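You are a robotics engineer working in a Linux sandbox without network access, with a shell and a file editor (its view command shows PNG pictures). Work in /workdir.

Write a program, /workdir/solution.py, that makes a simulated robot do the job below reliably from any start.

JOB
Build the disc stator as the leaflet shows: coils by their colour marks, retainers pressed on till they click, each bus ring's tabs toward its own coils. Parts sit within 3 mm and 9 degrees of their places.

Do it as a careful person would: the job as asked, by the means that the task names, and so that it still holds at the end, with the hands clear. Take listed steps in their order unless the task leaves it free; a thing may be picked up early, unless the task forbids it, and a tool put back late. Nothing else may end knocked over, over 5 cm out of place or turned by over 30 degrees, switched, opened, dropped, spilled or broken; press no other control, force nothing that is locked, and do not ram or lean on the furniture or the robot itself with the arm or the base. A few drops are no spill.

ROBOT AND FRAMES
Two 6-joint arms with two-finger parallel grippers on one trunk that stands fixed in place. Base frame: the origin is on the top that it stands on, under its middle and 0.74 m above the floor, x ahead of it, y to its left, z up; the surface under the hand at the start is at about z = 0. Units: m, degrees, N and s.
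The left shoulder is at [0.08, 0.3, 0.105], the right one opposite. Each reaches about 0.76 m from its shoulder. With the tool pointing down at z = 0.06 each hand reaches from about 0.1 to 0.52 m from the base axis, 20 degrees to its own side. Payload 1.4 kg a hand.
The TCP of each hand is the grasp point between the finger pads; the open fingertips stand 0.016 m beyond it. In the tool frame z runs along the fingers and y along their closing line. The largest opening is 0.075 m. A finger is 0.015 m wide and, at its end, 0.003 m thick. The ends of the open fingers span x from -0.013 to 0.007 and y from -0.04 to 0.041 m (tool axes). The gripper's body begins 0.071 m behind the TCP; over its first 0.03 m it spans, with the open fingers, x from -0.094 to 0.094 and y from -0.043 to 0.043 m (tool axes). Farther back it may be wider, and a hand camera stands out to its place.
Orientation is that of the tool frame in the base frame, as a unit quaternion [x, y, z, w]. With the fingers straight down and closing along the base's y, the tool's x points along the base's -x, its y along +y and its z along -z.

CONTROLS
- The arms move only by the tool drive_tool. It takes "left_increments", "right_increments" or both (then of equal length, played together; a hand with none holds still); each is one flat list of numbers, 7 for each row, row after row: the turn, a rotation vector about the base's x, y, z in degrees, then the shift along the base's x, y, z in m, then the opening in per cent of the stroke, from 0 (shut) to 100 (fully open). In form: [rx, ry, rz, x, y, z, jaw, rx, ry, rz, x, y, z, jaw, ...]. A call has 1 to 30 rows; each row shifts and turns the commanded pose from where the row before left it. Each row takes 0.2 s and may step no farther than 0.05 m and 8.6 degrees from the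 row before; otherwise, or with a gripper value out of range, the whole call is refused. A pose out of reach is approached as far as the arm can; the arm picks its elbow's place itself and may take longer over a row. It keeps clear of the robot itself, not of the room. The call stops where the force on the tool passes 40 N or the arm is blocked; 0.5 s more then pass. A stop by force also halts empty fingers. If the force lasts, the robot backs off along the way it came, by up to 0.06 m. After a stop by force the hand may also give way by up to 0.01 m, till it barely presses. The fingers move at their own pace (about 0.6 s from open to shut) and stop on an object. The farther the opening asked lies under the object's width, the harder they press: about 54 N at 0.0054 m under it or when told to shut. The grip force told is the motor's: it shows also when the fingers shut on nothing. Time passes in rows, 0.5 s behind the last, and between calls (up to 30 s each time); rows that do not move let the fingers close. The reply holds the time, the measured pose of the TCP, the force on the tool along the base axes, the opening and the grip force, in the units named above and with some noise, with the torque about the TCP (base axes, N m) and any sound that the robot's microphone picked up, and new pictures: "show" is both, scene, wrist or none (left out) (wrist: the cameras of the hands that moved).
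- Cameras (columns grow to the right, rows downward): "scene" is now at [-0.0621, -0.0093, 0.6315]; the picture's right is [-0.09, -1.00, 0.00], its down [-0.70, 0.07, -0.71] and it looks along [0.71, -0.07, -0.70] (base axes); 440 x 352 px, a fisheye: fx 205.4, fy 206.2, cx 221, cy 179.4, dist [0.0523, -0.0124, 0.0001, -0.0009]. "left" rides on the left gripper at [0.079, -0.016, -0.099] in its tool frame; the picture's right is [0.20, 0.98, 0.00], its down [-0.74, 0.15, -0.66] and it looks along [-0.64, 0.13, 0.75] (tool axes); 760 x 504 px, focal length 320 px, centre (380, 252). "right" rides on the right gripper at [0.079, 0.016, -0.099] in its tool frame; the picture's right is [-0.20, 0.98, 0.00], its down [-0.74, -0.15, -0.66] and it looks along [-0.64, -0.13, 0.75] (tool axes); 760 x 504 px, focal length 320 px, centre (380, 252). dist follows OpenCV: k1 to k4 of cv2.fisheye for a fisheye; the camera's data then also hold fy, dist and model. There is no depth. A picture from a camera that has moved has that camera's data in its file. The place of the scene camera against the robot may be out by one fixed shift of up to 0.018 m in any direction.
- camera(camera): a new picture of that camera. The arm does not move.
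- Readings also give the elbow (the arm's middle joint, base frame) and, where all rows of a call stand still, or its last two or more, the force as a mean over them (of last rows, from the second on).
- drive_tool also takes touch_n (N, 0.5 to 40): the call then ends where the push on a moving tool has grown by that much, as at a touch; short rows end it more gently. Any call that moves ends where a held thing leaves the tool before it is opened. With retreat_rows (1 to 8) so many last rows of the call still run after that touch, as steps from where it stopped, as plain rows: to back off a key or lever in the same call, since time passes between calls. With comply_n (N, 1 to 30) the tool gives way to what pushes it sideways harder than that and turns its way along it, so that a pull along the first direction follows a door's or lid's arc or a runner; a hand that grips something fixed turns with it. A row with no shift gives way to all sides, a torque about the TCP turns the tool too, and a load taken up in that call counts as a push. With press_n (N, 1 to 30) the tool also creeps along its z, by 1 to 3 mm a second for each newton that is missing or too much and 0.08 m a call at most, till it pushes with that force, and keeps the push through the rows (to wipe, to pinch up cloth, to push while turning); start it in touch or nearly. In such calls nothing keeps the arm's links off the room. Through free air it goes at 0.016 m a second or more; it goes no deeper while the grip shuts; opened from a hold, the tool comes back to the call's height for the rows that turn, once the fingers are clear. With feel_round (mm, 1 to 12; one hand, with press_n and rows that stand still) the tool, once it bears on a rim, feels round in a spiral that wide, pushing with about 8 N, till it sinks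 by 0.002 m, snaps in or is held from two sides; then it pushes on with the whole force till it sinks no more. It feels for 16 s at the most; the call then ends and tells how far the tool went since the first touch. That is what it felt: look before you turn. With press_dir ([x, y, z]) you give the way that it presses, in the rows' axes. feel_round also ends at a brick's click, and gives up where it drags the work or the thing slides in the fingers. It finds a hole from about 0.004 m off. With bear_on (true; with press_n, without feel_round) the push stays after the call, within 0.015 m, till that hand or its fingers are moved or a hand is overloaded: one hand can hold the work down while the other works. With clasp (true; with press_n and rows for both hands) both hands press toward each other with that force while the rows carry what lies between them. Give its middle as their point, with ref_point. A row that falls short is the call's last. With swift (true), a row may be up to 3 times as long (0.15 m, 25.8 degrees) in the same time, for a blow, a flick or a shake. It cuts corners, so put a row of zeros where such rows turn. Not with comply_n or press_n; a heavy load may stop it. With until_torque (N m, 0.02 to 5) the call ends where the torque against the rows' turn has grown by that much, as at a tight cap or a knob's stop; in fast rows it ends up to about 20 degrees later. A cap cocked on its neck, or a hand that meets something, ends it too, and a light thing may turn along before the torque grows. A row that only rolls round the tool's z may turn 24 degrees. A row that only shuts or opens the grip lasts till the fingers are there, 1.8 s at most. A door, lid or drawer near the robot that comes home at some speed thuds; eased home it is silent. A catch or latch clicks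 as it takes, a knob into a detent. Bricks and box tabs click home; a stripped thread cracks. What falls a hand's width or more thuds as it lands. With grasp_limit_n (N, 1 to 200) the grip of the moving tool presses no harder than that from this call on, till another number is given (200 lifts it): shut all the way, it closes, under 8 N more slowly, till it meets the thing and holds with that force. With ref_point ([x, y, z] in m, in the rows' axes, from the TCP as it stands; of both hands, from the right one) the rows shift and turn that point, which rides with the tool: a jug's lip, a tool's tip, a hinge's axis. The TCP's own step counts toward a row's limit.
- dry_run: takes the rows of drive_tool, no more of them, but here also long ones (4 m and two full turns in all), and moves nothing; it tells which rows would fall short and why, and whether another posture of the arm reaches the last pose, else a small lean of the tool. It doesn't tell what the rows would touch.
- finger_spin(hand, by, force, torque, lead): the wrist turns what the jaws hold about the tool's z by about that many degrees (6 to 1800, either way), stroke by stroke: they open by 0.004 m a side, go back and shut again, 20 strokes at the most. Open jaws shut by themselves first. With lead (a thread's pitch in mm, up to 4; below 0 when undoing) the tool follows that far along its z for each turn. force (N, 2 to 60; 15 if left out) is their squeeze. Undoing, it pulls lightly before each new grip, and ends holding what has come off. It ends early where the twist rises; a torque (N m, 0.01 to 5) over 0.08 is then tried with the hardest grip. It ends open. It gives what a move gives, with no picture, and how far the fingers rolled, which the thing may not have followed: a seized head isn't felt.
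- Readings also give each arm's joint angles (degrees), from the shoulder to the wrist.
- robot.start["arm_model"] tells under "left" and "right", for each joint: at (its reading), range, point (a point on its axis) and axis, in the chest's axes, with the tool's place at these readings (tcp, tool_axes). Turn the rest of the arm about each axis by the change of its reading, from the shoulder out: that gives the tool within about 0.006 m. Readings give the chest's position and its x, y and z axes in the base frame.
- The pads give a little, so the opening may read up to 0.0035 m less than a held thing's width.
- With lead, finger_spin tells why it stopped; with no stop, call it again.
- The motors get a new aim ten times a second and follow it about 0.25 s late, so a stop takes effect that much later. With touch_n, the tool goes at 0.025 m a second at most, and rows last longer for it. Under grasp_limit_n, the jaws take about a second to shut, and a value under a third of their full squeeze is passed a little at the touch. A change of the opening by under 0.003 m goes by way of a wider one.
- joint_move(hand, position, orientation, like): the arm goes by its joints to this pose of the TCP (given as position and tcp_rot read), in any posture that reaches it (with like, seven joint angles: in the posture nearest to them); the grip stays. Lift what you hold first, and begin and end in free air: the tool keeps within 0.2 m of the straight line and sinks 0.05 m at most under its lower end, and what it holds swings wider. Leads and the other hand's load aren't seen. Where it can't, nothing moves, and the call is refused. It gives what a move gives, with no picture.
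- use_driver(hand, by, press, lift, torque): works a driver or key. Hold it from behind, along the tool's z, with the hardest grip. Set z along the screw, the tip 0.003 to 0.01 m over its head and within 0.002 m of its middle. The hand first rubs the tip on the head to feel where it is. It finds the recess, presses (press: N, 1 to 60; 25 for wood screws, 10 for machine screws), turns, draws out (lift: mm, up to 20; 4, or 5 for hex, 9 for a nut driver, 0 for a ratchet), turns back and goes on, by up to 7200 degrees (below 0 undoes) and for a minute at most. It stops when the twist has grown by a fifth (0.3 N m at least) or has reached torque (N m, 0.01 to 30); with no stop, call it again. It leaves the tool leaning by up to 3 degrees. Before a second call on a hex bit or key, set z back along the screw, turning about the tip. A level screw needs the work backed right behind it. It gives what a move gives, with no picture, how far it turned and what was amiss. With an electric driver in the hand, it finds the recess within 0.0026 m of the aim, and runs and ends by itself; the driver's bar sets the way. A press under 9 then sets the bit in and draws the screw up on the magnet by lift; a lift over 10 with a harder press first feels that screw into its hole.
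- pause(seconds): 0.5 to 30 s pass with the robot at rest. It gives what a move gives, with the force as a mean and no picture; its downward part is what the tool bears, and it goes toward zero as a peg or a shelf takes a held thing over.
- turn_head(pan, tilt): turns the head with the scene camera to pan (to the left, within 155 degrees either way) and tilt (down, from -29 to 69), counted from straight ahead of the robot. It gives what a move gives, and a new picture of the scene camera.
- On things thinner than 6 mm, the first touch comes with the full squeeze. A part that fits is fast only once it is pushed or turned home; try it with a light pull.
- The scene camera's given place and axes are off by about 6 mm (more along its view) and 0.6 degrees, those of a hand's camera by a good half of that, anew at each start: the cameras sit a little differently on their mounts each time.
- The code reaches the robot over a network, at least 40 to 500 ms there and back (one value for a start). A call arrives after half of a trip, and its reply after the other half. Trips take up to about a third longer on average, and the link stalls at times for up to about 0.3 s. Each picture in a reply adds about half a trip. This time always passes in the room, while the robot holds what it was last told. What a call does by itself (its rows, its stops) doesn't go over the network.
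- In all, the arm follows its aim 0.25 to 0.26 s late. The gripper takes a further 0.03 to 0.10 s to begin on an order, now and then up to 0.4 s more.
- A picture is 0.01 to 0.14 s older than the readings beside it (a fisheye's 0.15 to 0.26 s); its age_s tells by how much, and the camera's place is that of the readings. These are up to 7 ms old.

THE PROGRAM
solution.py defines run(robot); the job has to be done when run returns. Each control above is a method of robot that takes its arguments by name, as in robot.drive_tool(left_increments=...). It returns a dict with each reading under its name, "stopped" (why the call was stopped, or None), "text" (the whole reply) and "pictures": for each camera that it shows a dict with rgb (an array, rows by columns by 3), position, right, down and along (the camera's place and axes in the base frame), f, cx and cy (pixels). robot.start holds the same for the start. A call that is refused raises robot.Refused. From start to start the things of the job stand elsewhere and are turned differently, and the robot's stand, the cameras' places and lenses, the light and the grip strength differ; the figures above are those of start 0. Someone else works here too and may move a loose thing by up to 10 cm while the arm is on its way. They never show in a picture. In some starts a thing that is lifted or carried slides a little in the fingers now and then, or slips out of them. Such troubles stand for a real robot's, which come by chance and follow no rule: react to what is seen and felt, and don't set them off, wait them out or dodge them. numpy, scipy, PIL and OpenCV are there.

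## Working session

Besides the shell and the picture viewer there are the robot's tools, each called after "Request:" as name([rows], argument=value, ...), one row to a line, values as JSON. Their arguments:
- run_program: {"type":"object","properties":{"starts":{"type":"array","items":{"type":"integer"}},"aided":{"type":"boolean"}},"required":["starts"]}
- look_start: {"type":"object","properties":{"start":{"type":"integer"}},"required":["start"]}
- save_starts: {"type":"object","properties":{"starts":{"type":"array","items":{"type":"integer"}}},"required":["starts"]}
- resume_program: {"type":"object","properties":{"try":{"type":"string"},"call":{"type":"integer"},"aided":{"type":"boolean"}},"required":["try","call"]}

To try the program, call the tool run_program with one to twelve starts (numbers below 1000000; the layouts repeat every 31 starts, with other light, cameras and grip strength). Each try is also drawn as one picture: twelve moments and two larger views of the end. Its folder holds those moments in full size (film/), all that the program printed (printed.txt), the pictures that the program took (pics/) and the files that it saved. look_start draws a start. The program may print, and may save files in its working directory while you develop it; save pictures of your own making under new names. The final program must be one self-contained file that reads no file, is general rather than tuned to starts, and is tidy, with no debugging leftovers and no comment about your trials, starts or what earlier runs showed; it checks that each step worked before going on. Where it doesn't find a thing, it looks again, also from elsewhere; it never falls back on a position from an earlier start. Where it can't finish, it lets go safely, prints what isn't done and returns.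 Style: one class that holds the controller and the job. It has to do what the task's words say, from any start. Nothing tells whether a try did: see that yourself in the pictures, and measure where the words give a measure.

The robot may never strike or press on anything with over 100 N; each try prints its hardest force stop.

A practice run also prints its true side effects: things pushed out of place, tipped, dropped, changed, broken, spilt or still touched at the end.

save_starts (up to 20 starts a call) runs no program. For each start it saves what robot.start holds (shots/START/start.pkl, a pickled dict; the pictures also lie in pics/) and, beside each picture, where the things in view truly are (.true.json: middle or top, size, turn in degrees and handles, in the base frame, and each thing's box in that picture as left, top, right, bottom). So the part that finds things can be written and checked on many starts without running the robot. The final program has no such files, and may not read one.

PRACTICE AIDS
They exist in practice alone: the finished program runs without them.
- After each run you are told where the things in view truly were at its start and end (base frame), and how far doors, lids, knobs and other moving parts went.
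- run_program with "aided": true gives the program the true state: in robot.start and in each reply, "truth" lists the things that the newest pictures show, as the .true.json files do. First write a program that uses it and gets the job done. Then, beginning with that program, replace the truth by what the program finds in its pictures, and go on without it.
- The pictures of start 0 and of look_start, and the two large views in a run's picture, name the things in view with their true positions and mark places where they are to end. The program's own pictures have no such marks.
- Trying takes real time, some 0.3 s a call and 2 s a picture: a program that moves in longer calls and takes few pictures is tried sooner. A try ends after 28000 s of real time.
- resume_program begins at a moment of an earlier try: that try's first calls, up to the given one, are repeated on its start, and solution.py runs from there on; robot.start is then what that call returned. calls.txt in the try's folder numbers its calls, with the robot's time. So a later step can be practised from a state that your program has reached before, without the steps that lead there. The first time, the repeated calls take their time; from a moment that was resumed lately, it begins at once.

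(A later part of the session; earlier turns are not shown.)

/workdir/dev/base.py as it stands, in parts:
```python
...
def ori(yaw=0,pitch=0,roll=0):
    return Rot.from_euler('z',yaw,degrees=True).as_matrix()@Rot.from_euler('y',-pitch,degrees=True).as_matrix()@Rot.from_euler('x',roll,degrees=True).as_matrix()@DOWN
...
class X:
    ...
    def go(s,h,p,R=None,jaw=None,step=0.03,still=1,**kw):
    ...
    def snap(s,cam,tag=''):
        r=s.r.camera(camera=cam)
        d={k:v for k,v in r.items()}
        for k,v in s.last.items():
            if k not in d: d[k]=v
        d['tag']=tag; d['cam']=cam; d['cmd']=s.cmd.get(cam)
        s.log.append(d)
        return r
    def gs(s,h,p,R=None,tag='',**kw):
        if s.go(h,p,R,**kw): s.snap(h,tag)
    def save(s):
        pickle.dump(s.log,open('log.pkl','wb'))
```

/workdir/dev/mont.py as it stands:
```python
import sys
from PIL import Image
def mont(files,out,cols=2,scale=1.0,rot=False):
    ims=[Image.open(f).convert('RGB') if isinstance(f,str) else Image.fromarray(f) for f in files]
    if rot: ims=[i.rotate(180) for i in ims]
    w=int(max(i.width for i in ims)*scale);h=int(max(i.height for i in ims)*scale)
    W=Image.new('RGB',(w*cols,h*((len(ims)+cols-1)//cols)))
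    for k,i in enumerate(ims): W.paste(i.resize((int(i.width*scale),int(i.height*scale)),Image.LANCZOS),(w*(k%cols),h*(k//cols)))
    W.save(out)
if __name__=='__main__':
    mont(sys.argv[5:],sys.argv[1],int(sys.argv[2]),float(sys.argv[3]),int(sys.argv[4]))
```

View /workdir/view/a.png

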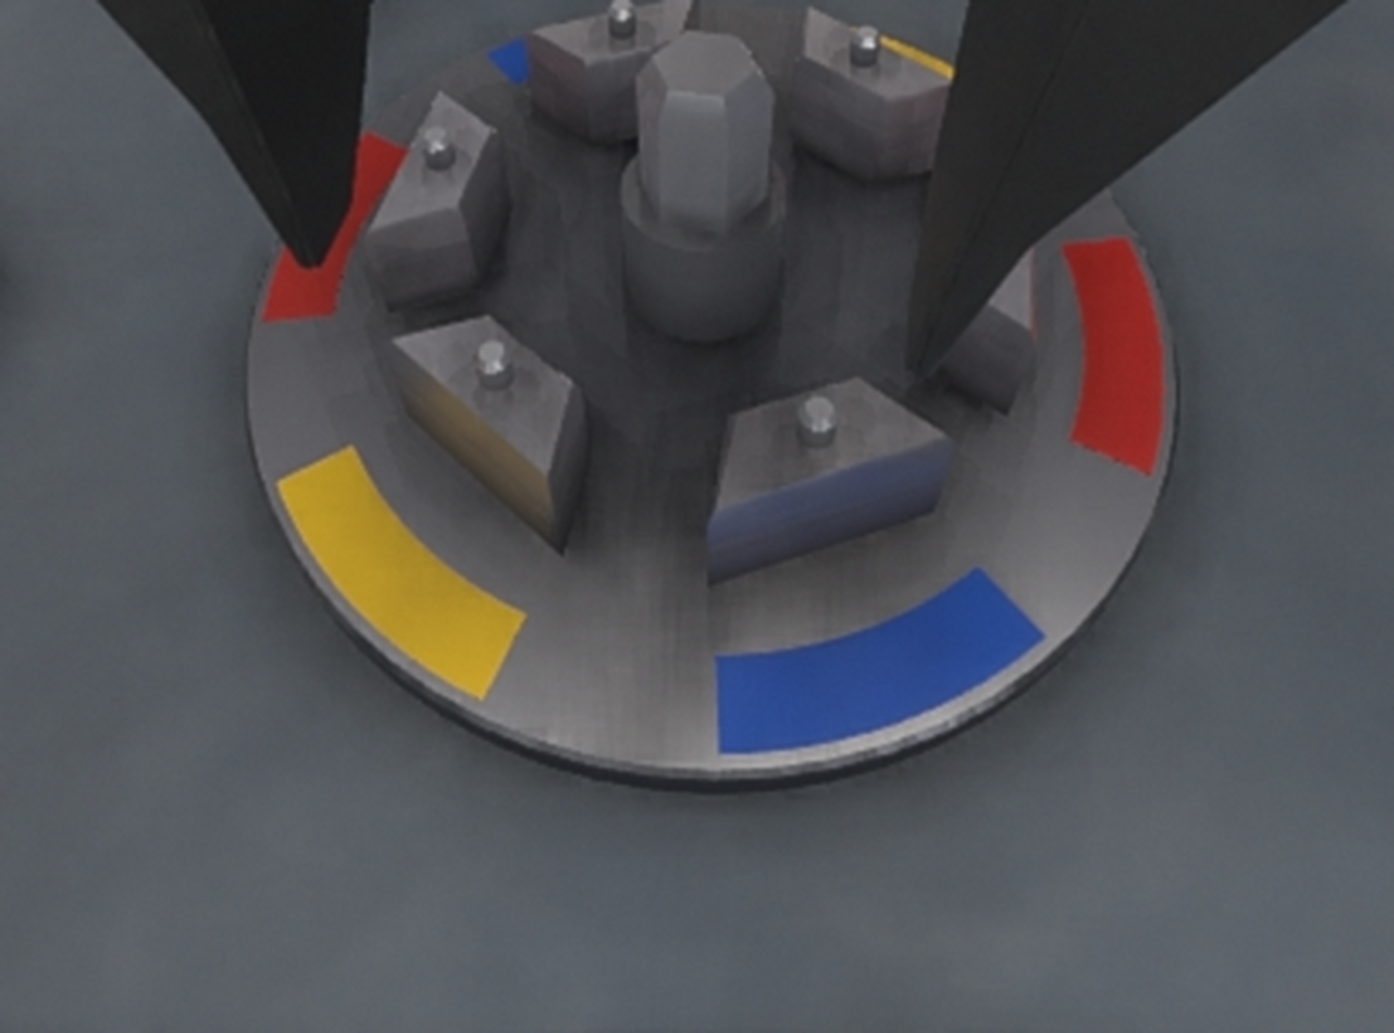

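View /workdir/view/b.png

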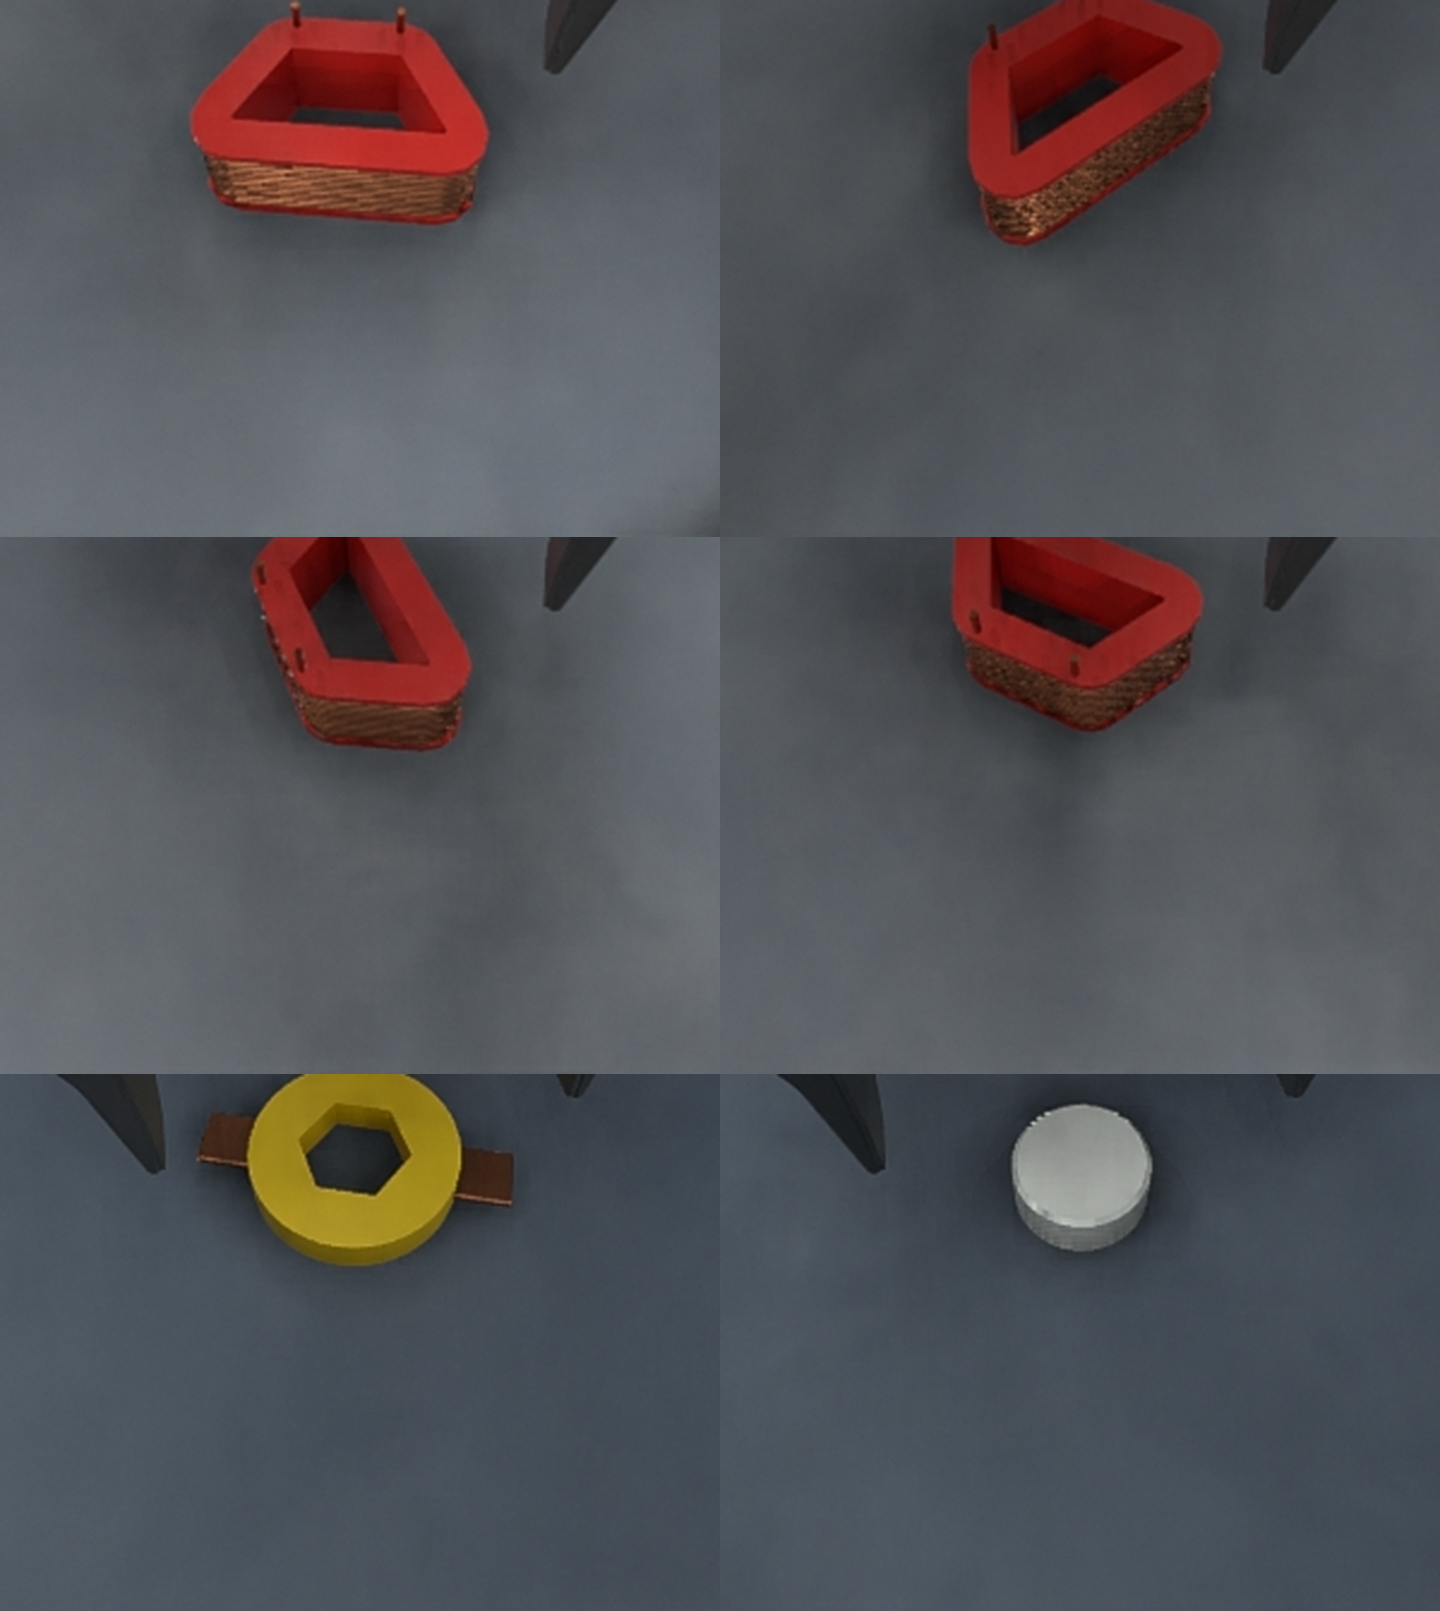

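```bash
cd /workdir/dev; cat > vis0.py <<'E'
import numpy as np, cv2, pickle
from scipy.spatial.transform import Rotation as Rot
from scipy.optimize import least_squares
def T(R=np.eye(3),p=(0,0,0)):
    M=np.eye(4);M[:3,:3]=R;M[:3,3]=p;return M
def inv(M): return T(M[:3,:3].T,-M[:3,:3].T@M[:3,3])
def ap(M,P): return P@M[:3,:3].T+M[:3,3]
def rz(d): return Rot.from_euler('z',d,degrees=True).as_matrix()
def ex(v): return T(Rot.from_rotvec(v[3:]).as_matrix(),v[:3])
def lg(M): return np.r_[M[:3,3],Rot.from_matrix(M[:3,:3]).as_rotvec()]
def camT(p): return T(Rot.from_matrix(np.c_[p['right'],p['down'],p['along']]).as_matrix(),p['position'])
def toolT(l,h): return T(Rot.from_quat(l[h+'_tcp_rot']).as_matrix(),l[h+'_position'])
def proj(P,f=320.3,c=(379.5,251.5)): return P[...,:2]/P[...,2:]*f+np.array(c)
def classes(rgb):
    a=rgb.astype(np.float32)+2
    R,G,B=a[...,0],a[...,1],a[...,2]
    return dict(red=np.clip(((R-np.maximum(G,B))/R)/0.7,0,1),yellow=np.clip(((np.minimum(R*0.85,G)-B)/R)/0.55,0,1),blue=np.clip(((B-np.maximum(R,G*0.8))/B)/0.55,0,1))
def samp(img,uv):
    return cv2.remap(img,uv[...,0].astype(np.float32),uv[...,1].astype(np.float32),cv2.INTER_LINEAR,borderMode=cv2.BORDER_REPLICATE)
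def draw(rgb,pts,scale=3,box=None,cols=None,rot=True):
    im=cv2.resize(rgb,None,fx=scale,fy=scale,interpolation=cv2.INTER_CUBIC)
    cols=cols or [(0,255,0),(255,0,255),(0,255,255),(255,255,255)]
    for k,P in enumerate(pts):
        for u in P:
            if np.all(np.isfinite(u)) and abs(u).max()<2000: cv2.circle(im,tuple(np.round(((u+0.5)*scale-0.5)*16).astype(int)),12,cols[k%len(cols)],-1,cv2.LINE_AA,4)
    if box is not None:
        x0,y0,x1,y1=[int(max(0,v*scale)) for v in box]; im=im[y0:y1,x0:x1]
    return np.ascontiguousarray(im[::-1,::-1]) if rot else im
E
cat > yk.py <<'E'
from vis0 import *
from mont import mont
L=pickle.load(open('../runs/005_start0/log.pkl','rb'))
COL=['red','yellow','blue']*2
def marks(par):
    ri,ro,ha,z=par
    P=[];N=[];K=[]
    for k in range(6):
        a0=np.radians(60*k)
        for r,sg in((ri,-1),(ro,1)):
            for a in a0+np.linspace(-0.92,0.92,14)*np.radians(ha):
                P.append([r*np.cos(a),r*np.sin(a),z]);N.append([sg*np.cos(a),sg*np.sin(a),0]);K.append(k)
        for sg in(-1,1):
            a=a0+sg*np.radians(ha)
            for r in np.linspace(ri+0.002,ro-0.002,5):
                P.append([r*np.cos(a),r*np.sin(a),z]);N.append([-sg*np.sin(a),sg*np.cos(a),0]);K.append(k)
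    return np.array(P),np.array(N),np.array(K)
def normals(M,P,N):
    Tn=np.c_[-N[:,1],N[:,0],0*N[:,0]]
    u=proj(ap(M,P)); t=proj(ap(M,P+1e-4*Tn))-u; o=proj(ap(M,P+1e-4*N))-u
    n=np.c_[t[:,1],-t[:,0]]; n/=np.linalg.norm(n,axis=1)[:,None]; n*=np.sign((n*o).sum(1))[:,None]
    return u,n
def measure(rgb,cl,M,P,N,K,S):
    u,n=normals(M,P,N); s=np.arange(-S-3,S+3.01,0.5)
    uv=u[:,None]+s[None,:,None]*n[:,None]
    c=np.zeros(uv.shape[:2])
    for k in range(6): c[K==k]=samp(cl[COL[k]],uv[K==k])
    pr=samp(rgb.astype(np.float32),uv)
    sc=(c[:,:-8]-c[:,8:])*(1-0.3*(s[4:-4]/(S+1))**2); sc[:,:2]=0; sc[:,-2:]=0; j=sc.argmax(1)+4
    ok=(sc.max(1)>0.55)&(u[:,0]>5)&(u[:,0]<755)&(u[:,1]>5)&(u[:,1]<499)
    d=np.zeros(len(u))
    for i in np.where(ok)[0]:
        w=pr[i,j[i]-6:j[i]+7]; a,b=w[:2].mean(0),w[-2:].mean(0)
        t=(w-b)@(a-b)/((a-b)@(a-b)+1e-6)
        d[i]=s[j[i]-6]-0.25+0.5*t.sum()
        if b.max()<45: ok[i]=False
    return u+d[:,None]*n,n,ok
par=np.array([0.073,0.087,17,0.010])
W=T(rz(-90),[0.32,0.08,0])
data=[]
for i,l in enumerate(L):
    if l['tag']!='yoke': continue
    p=l['pictures'][l['cam']]; rgb=p['rgb']; cl=classes(rgb); M=inv(camT(p))@W
    P,N,K=marks(par)
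    u=proj(ap(M,P-N*0.003)); best=None
    for dx in range(-50,51,4):
        for dy in range(-50,51,4):
            v=sum(samp(cl[COL[k]],(u[K==k]+[dx,dy])[None]).sum() for k in range(6))
            if best is None or v>best[0]: best=(v,dx,dy)
    M=ex(np.array([0,0,0,-best[2]/360,best[1]/360,0]))@M
    for S in (20,14,10,6,4,3):
        q,n,ok=measure(rgb,cl,M,P,N,K,S)
        r=least_squares(lambda v:((proj(ap(M@ex(v),P[ok]))-q[ok])*n[ok]).sum(1),np.zeros(6),loss='soft_l1',f_scale=S/6,x_scale=[1e-3]*3+[1e-2]*3)
        M=M@ex(r.x)
    print(i,best[1:],ok.sum(),np.sqrt(np.mean(r.fun**2)).round(2))
    data.append([i,M,rgb,cl])
for it in range(3):
    P,N,K=marks(par); obs=[measure(d[2],d[3],d[1],P,N,K,3) for d in data]
    def res(x):
        P=marks([x[0],par[1],x[1],par[3]])[0]
        return np.concatenate([((proj(ap(d[1]@ex(x[6+6*j:12+6*j]),P[ok]),x[2],x[3:5])-q[ok])*n[ok]).sum(1)+x[5] for j,(d,(q,n,ok)) in enumerate(zip(data,obs))])
    x0=np.r_[par[0],par[2],320.3,379.5,251.5,0,np.zeros(6*len(data))]
    r=least_squares(res,x0,loss='cauchy',f_scale=0.3,x_scale='jac',max_nfev=25)
    print(r.x[:6],np.median(np.abs(r.fun)),np.sqrt(np.mean(r.fun**2)))
    par[0],par[2]=r.x[:2]
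    for d in data:
        P,N,K=marks(par)
        for S in (3,3):
            q,n,ok=measure(d[2],d[3],d[1],P,N,K,S); M=d[1]
            r=least_squares(lambda v:((proj(ap(M@ex(v),P[ok]))-q[ok])*n[ok]).sum(1),np.zeros(6),loss='cauchy',f_scale=0.3,x_scale=[1e-3]*3+[1e-2]*3)
            d[1]=M@ex(r.x)
for i,M,rgb,cl in data:
    l=L[i];p=l['pictures'][l['cam']]; C=W@inv(M); C0=camT(p); Tt=toolT(l,l['cam']); Tc=C@inv(C0)@Tt
    print(i,'cam d',((C-C0)[:3,3]*1000).round(1),'tcp d',((Tc-Tt)[:3,3]*1000).round(1),'rot',np.degrees(lg(C@inv(C0))[3:]).round(2),l['left_joint angles'])
pickle.dump(([(d[0],d[1]) for d in data],par),open('yk.pkl','wb'))
E
python3 yk.py
```

```text
10 (2, -6) 153 1.43
11 (2, -2) 156 1.26
12 (2, -2) 161 1.59
13 (-2, -2) 159 1.25
14 (-2, 2) 165 1.46
15 (-2, 2) 157 1.22
16 (-2, 6) 174 1.6
17 (-2, 6) 147 1.23
18 (2, 10) 181 1.49
19 (2, 6) 152 1.18
20 (6, 10) 179 1.51
21 (6, 6) 144 1.2
22 (-2, 6) 175 1.46
23 (-2, 6) 147 1.24
24 (2, -2) 161 1.55
25 (-2, -2) 159 1.26
26 (10, -2) 157 1.44
27 (6, -6) 148 0.99
28 (14, -6) 158 1.54
29 (10, -2) 153 1.24
[7.30000000e-02 1.70000000e+01 3.20300000e+02 3.79500000e+02
 2.51500000e+02 9.22862184e-12] 0.25347703343539246 1.3488905656037282
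[7.35972671e-02 1.76840103e+01 3.22760975e+02 3.79401958e+02
 2.53130864e+02 5.40278402e-01] 0.12270139995896265 0.756472741359704
[7.35523891e-02 1.77615228e+01 3.24507671e+02 3.79449132e+02
 2.54531006e+02 4.85883583e-01] 0.12252325835872271 0.8517833763819805
10 cam d [-2.  -8.9 -4.4] tcp d [ 0.7 -4.5 -1.4] rot [ 1.77 -1.76  1.01] [35.9, 22.4, 0.0, 83.3, 74.1, 90.4, 35.7]
11 cam d [-1.6 -7.6 -5. ] tcp d [ 1.2 -3.8 -1.9] rot [ 1.69 -1.79  0.68] [40.9, 14.3, 0.0, 96.7, 69.4, 90.2, 40.7]
12 cam d [-4.4 -7.5 -2. ] tcp d [-1.7 -3.9 -0.7] rot [ 1.38 -1.36  0.92] [39.1, 24.9, 0.0, 79.7, 75.1, 90.2, 9.5]
13 cam d [-4.9 -8.2 -2.9] tcp d [-1.3 -3.4 -1.1] rot [ 1.72 -1.8   1.3 ] [40.4, 14.4, 0.0, 96.1, 69.8, 90.2, 10.3]
14 cam d [-6.9 -5.2 -0.5] tcp d [-3.  -1.4 -0.5] rot [ 1.57 -1.58  1.13] [42.5, 24.7, 0.0, 79.8, 75.4, 90.1, -17.2]
15 cam d [-10.   -6.6  -0.7] tcp d [-4.9 -2.5 -0.2] rot [ 1.79 -2.36  1.03] [39.8, 14.0, 0.0, 96.3, 69.9, 90.1, -19.9]
16 cam d [-8.2 -1.4  1.3] tcp d [-3.6  1.3  0.1] rot [ 1.34 -1.7   1.18] [45.4, 21.6, 0.0, 84.3, 73.5, 90.1, -44.1]
17 cam d [-7.6 -2.4  3.5] tcp d [-3.5  1.3  1.5] rot [ 1.86 -1.35  1.28] [39.9, 14.4, 0.0, 95.8, 70.2, 90.2, -49.9]
18 cam d [-7.1  0.9  4.2] tcp d [-2.6  3.6  1.2] rot [ 1.8  -1.65  1.2 ] [47.5, 16.7, 0.0, 90.8, 72.2, 90.0, -72.1]
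19 cam d [-6.2  1.3  4.2] tcp d [-2.5  3.9  1.5] rot [ 1.71 -1.27  1.08] [39.5, 14.8, 0.0, 95.6, 69.6, 90.1, -80.4]
20 cam d [-4.   3.6  4.3] tcp d [-0.4  5.4  1.3] rot [ 1.7  -1.47  1.14] [47.2, 12.5, 0.0, 96.5, 70.5, 90.0, -102.2]
21 cam d [-3.5  3.2  4.4] tcp d [-0.7  5.5  1.6] rot [ 1.88 -1.09  1.04] [39.1, 15.1, 0.0, 95.3, 69.5, 90.1, -110.7]
22 cam d [-7.4 -1.1  1.7] tcp d [-3.1  1.6  0.4] rot [ 1.35 -1.56  1.18] [45.3, 21.5, 0.0, 84.5, 73.6, 90.0, -45.0]
23 cam d [-7.9 -2.4  3.2] tcp d [-3.8  1.3  1.2] rot [ 1.85 -1.37  1.28] [39.6, 14.2, 0.0, 96.1, 69.9, 90.1, -50.1]
24 cam d [-5.  -8.9 -2.5] tcp d [-1.9 -4.9 -1. ] rot [ 1.55 -1.54  0.99] [39.0, 24.9, 0.0, 79.4, 75.5, 90.0, 8.6]
25 cam d [-4.9 -7.6 -3. ] tcp d [-1.2 -3.  -1.2] rot [ 1.6  -1.81  1.35] [40.0, 14.7, 0.0, 96.2, 69.5, 90.0, 9.7]
26 cam d [ 0.4 -8.8 -5.7] tcp d [ 2.7 -4.6 -1.9] rot [ 1.96 -1.8   0.83] [33.4, 19.0, 0.0, 87.6, 73.4, 90.0, 63.1]
27 cam d [ 2.3 -7.5 -5.8] tcp d [ 4.2 -3.3 -2.2] rot [ 1.69 -1.8   1.26] [41.2, 15.0, 0.0, 95.4, 70.1, 89.9, 71.0]
28 cam d [ 4.4 -7.5 -5.4] tcp d [ 5.3 -3.  -1.6] rot [ 2.36 -1.29  0.9 ] [32.8, 14.1, 0.0, 94.1, 71.9, 90.1, 92.7]
29 cam d [ 3.7 -5.5 -5.6] tcp d [ 5.5 -2.  -2.3] rot [ 1.83 -1.73  0.87] [41.2, 15.2, 0.0, 95.1, 70.0, 90.0, 101.0]
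```

```bash
cd /workdir/dev; cat >> yk.py <<'E'
out=[]
for i,M,rgb,cl in [data[1],data[8]]:
    P,N,K=marks(par); q,n,ok=measure(rgb,cl,M,P,N,K,3)
    out.append(draw(rgb,[proj(ap(M,P)),q[ok]],3,(200,0,560,340)))
mont(out,'../view/a.png',2,0.8)
E
python3 yk.py >/dev/null
```

```text
(no output)
```

View /workdir/view/a.png

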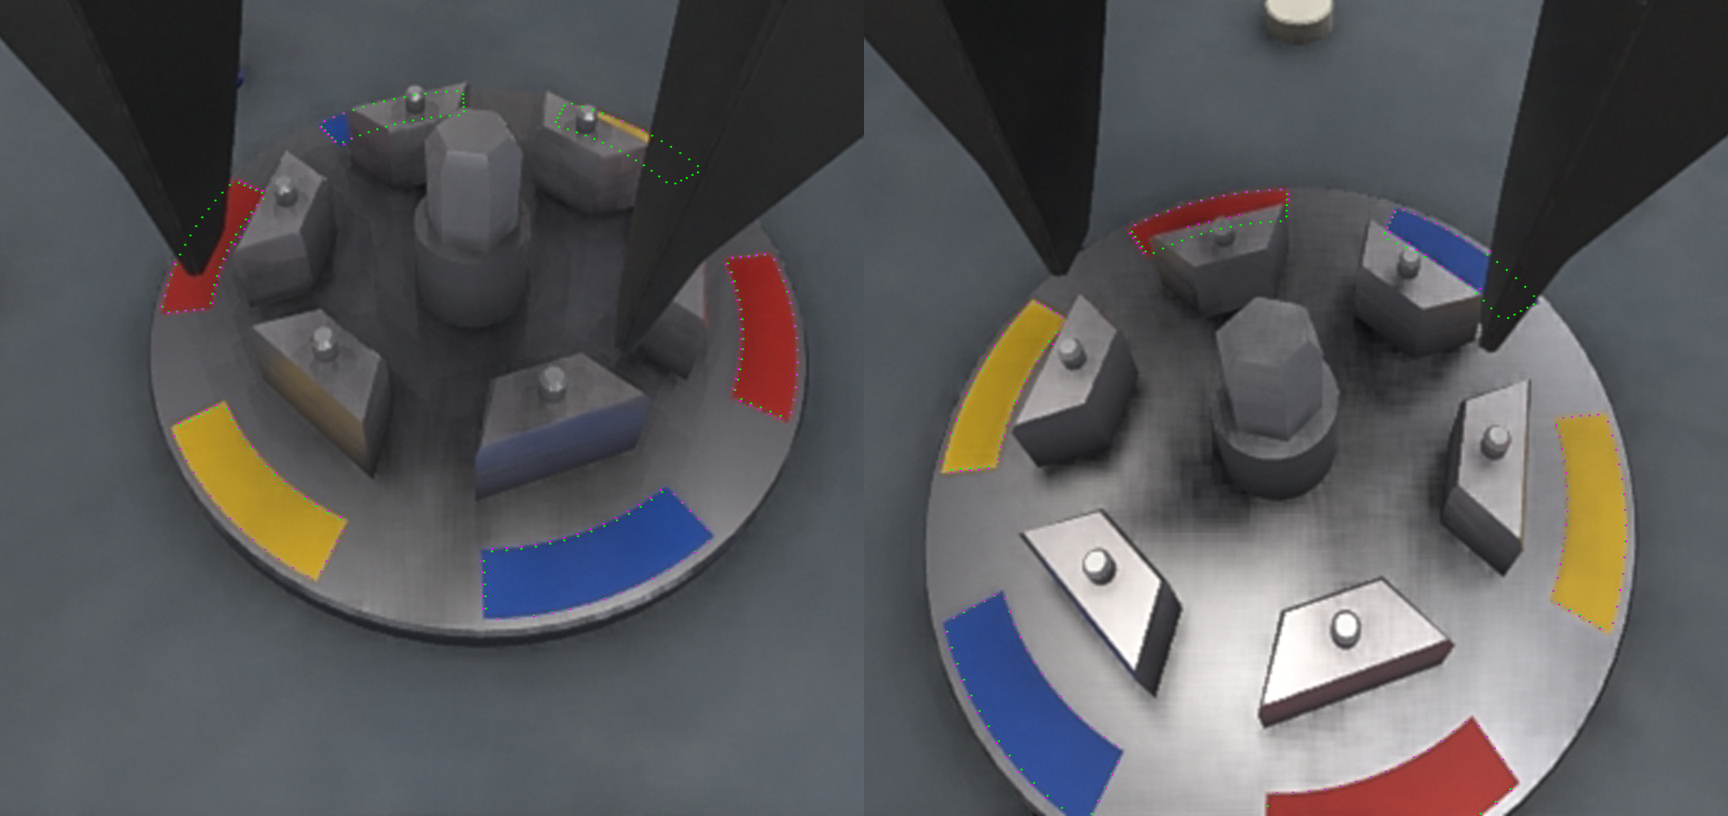

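```bash
cd /workdir/dev; cat > sweep.py <<'E'
from vis0 import *
from mont import mont
L=pickle.load(open('../runs/005_start0/log.pkl','rb'))
D,par=pickle.load(open('yk.pkl','rb'))
G=[]
for i,M in D:
    g=cv2.cvtColor(L[i]['pictures'][L[i]['cam']]['rgb'],cv2.COLOR_RGB2GRAY).astype(np.float32)
    g=np.log(g+10); m=np.hypot(cv2.Sobel(g,cv2.CV_32F,1,0),cv2.Sobel(g,cv2.CV_32F,0,1))
    G.append(np.minimum(m,0.8))
def slab(P):
    acc=0
    for (i,M),g in zip(D,G):
        for k in range(6):
            acc=acc+samp(g,proj(ap(M@T(rz(60*k)),P)))
    return acc/len(D)/6
def show(a):
    a=(a-a.min())/(a.max()-a.min()); return np.repeat((a*255).astype(np.uint8)[...,None],3,2)
def grid(im,x0,y0,res,step=5):
    im=im.copy()
    for v in range(-200,200,step):
        u=int(round((v-x0)/res)); w=int(round((v-y0)/res))
        if 0<=u<im.shape[1]: im[:8,u]=(255,255,0); cv2.putText(im,str(v),(u-8,20),0,0.35,(0,255,0))
        if 0<=w<im.shape[0]: im[w,:8]=(255,255,0); cv2.putText(im,str(v),(10,w+4),0,0.35,(0,255,0))
    return im
xs,zs=np.meshgrid(np.arange(-20,95,0.1),np.arange(0,75,0.1))
a=grid(show(slab(np.stack([xs,0*xs,zs],-1)/1000)),-20,0,0.1)
mont([a],'../view/a.png',1)
xs,ys=np.meshgrid(np.arange(30,75,0.1),np.arange(-25,25,0.1))
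for z in np.arange(24,44,1.0):
    s=slab(np.stack([xs,ys,0*xs+z],-1)[::2,::2]/1000); print(z,s.std().round(4),s.max().round(3))
E
python3 sweep.py
```

```text
24.0 0.0494 0.546
25.0 0.0519 0.548
26.0 0.0559 0.555
27.0 0.0612 0.566
28.0 0.0668 0.572
29.0 0.0733 0.575
30.0 0.0809 0.625
31.0 0.0902 0.631
32.0 0.1033 0.667
33.0 0.1201 0.723
34.0 0.1278 0.749
35.0 0.118 0.701
36.0 0.1028 0.695
37.0 0.0923 0.656
38.0 0.0863 0.681
39.0 0.0832 0.695
40.0 0.0812 0.67
41.0 0.0788 0.672
42.0 0.0753 0.618
43.0 0.0725 0.555
```

View /workdir/view/a.png

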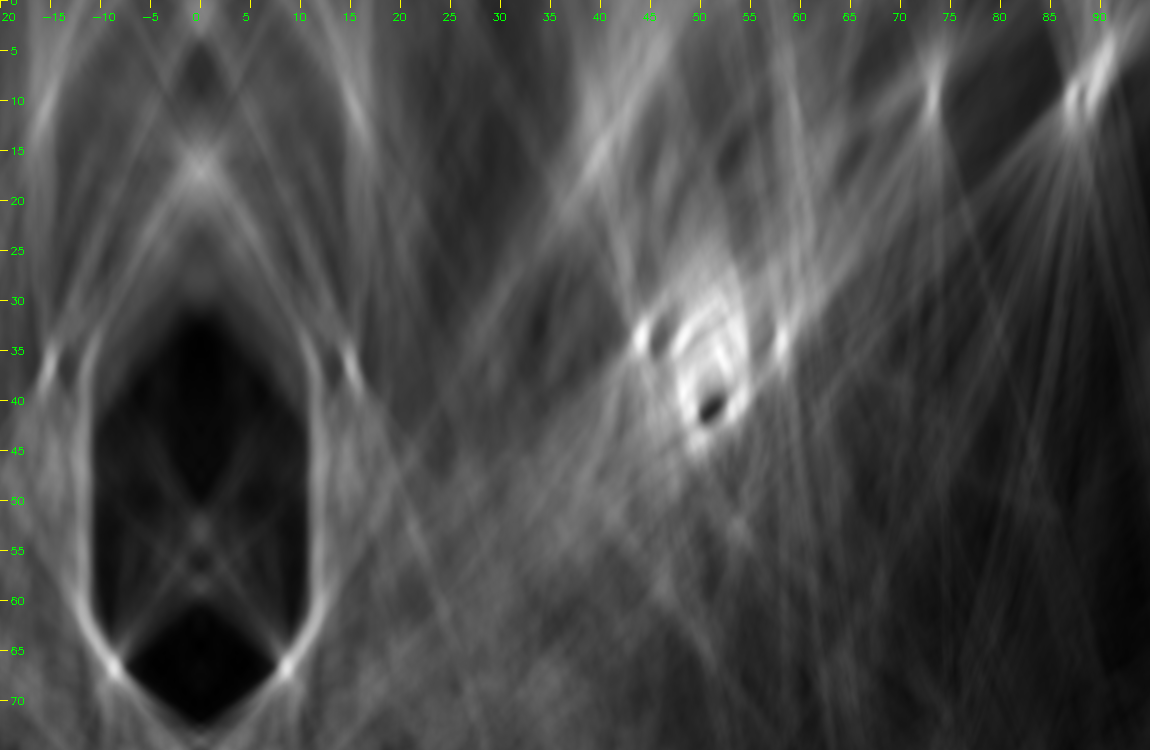

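```bash
cd /workdir/dev; cat > sweep2.py <<'E'
exec(open('sweep.py').read().split('xs,zs=')[0])
out=[]
xs,ys=np.meshgrid(np.arange(30,75,0.1),np.arange(-25,25,0.1))
for z in (10,27,34,41): out.append(grid(show(slab(np.stack([xs,ys,0*xs+z],-1)/1000)),30,-25,0.1))
xs,ys=np.meshgrid(np.arange(-22.5,22.5,0.1),np.arange(-25,25,0.1))
for z in (37,61,67): out.append(grid(show(slab(np.stack([xs,ys,0*xs+z],-1)/1000)),-22.5,-25,0.1))
xs,zs=np.meshgrid(np.arange(40,62.5,0.05),np.arange(25,50,0.05))
out.append(grid(show(slab(np.stack([0*xs+51,xs-51,zs],-1)/1000)),-11,25,0.05))
mont(out,'../view/a.png',4)
E
python3 sweep2.py
```

```text
(no output)
```

View /workdir/view/a.png

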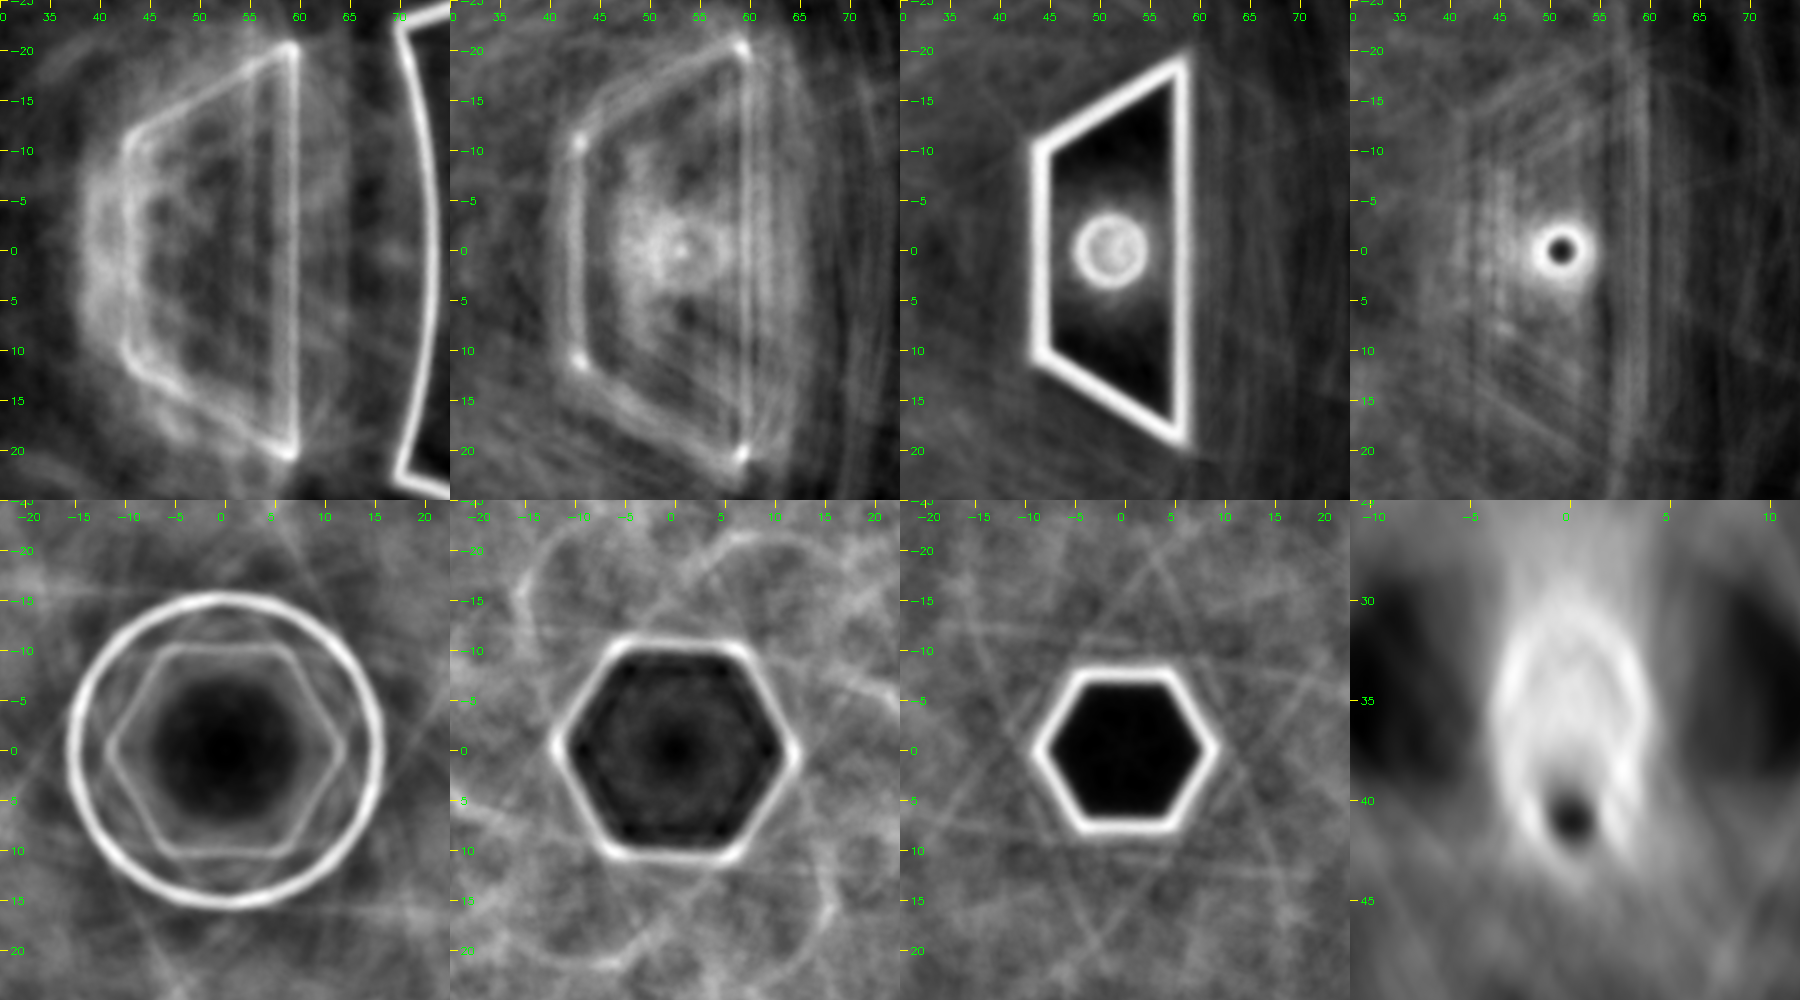

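```bash
cd /workdir/dev; cat > fing.py <<'E'
from vis0 import *
from mont import mont
out=[];out2=[]
for s in range(31):
    d=pickle.load(open(f'../shots/{s}/start.pkl','rb'))
    for h in('left','right'):
        p=d['pictures'][h]; X=inv(toolT(d,h))@camT(p)
        if s<4: print(s,h,(X[:3,3]*1000).round(1),X[:3,:3].T.round(3).tolist())
        if s<8 and h=='left':
            u=proj(ap(inv(X),np.array([[0,-0.0375,0.016],[0,0.0375,0.016],[0,0,0],[0,-0.0375,0],[0,0.0375,0]])))
            out.append(draw(p['rgb'],[np.repeat(u,1,0)],1,(100,130,660,470),rot=False))
    p=d['pictures']['scene']
    import json
    b=[t for t in json.load(open(f'../shots/{s}/pics/000_scene.true.json'))['things'] if t['name']=='leaflet' and 'box' in t]
    if b:
        x0,y0,x1,y1=b[0]['box']; out2.append(cv2.resize(p['rgb'][max(y0,0):y1,x0:x1],(300,225),interpolation=cv2.INTER_CUBIC))
mont(out,'../view/a.png',3,0.9); mont(out2,'../view/b.png',5)
E
python3 fing.py
```

```text
0 left [ 79.1 -16.9 -99.3] [[0.201, 0.98, -0.002], [-0.739, 0.151, -0.656], [-0.642, 0.133, 0.755]]
0 right [ 78.8  16.5 -99.6] [[-0.203, 0.979, -0.0], [-0.74, -0.154, -0.655], [-0.642, -0.133, 0.755]]
1 left [ 79.1 -15.5 -99.5] [[0.2, 0.98, 0.001], [-0.738, 0.151, -0.658], [-0.645, 0.131, 0.753]]
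1 right [ 79.8  16.4 -99. ] [[-0.203, 0.979, -0.0], [-0.737, -0.153, -0.658], [-0.645, -0.133, 0.753]]
2 left [ 78.8 -16.5 -99.7] [[0.201, 0.98, -0.001], [-0.74, 0.151, -0.656], [-0.642, 0.133, 0.755]]
2 right [ 79.4  16.8 -99.3] [[-0.202, 0.979, 0.001], [-0.74, -0.152, -0.655], [-0.642, -0.133, 0.755]]
3 left [ 79.1 -16.6 -99.8] [[0.204, 0.979, 0.0], [-0.739, 0.154, -0.655], [-0.642, 0.134, 0.755]]
3 right [ 78.4  16.6 -99.7] [[-0.202, 0.979, 0.003], [-0.739, -0.151, -0.656], [-0.642, -0.135, 0.755]]
```

View /workdir/view/a.png

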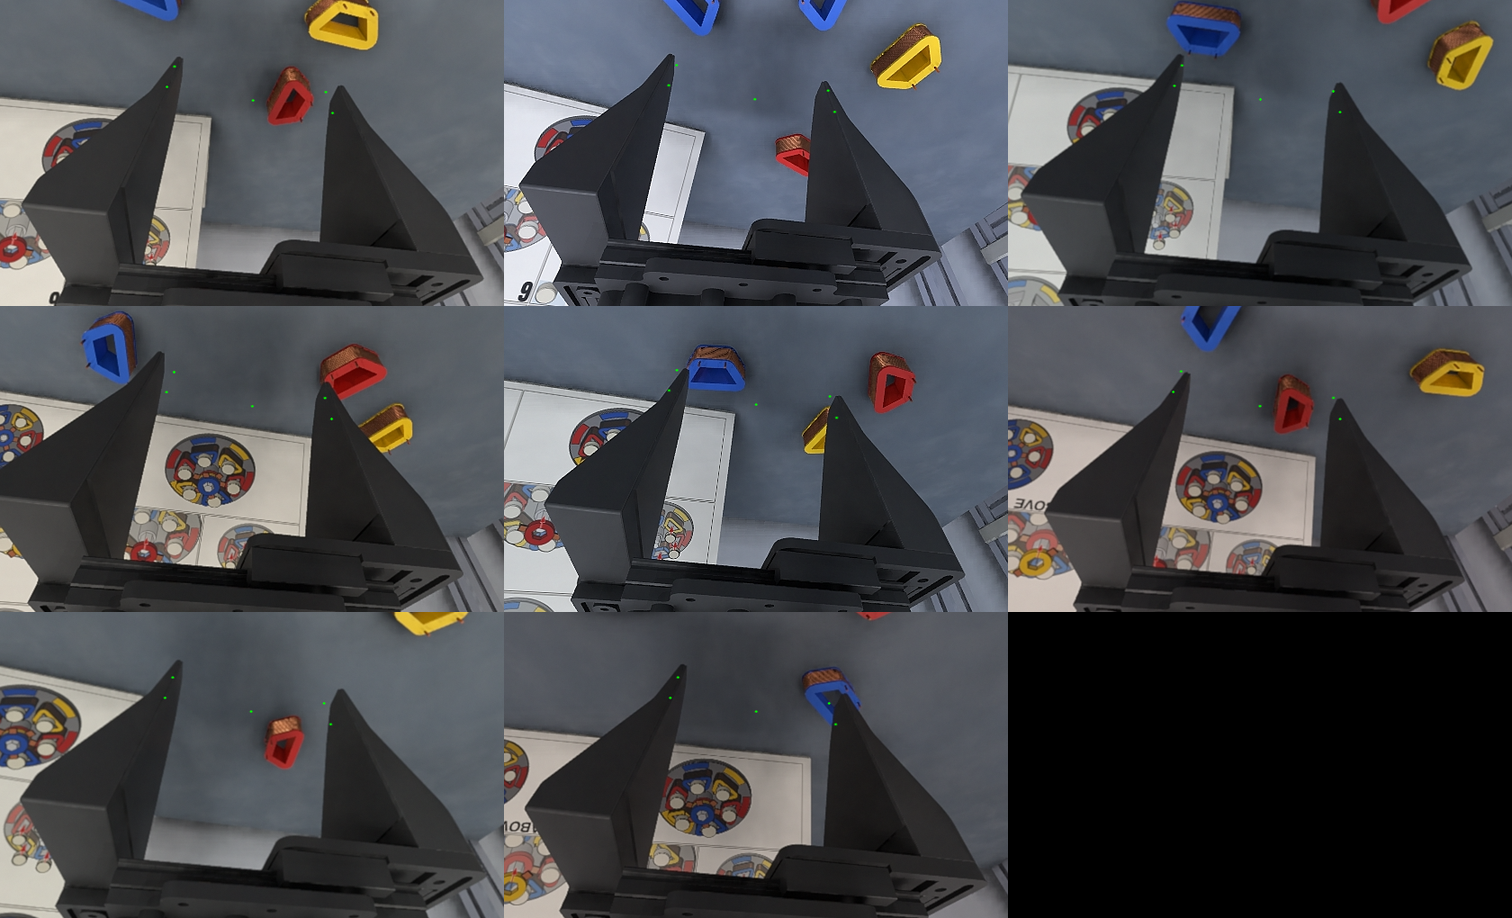

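View /workdir/view/b.png

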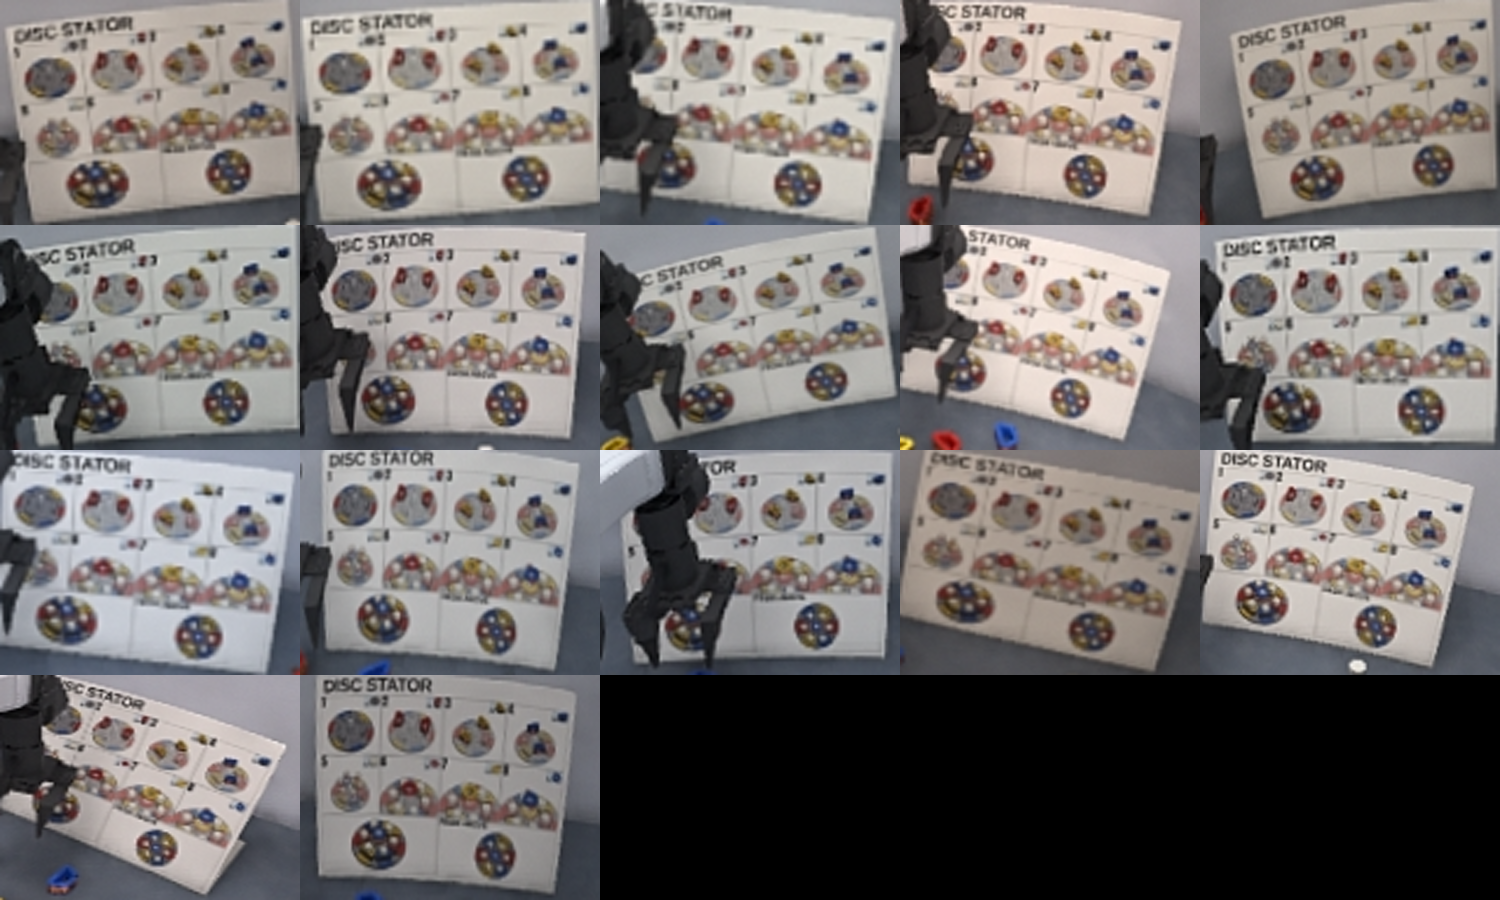

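```bash
cd /workdir; cat dev/base.py > solution.py; cat >> solution.py <<'E'
def run(robot):
    x=X(robot)
    for h,sg in(('left',1),('right',-1)):
        x.go(h,[0.40,0.25*sg,0.15],ori(0,20))
        x.go(h,[0.45,0.3*sg,0.30],ori(0,75))
        for j in (100,80,60,40,20,0):
            x.go(h,[0.45,0.3*sg,0.30],ori(0,75),jaw=j,still=3); x.snap(h,'open')
        x.go(h,[0.40,0.25*sg,0.15],ori(0,20),jaw=45)
    x.go('left',[0.33,0.05,0.13],ori(0,0))
    x.go('right',[0.33,-0.12,0.13],ori(60,15),jaw=100)
    x.gs('right',[0.33,-0.08,0.14],ori(90,25),'other')
    for yaw in (-45,-90,-135,45):
        x.go('left',[0.33,0.05,0.13],ori(yaw,0)); x.snap('right','other')
    x.save()
E
```

```text
(no output)
```

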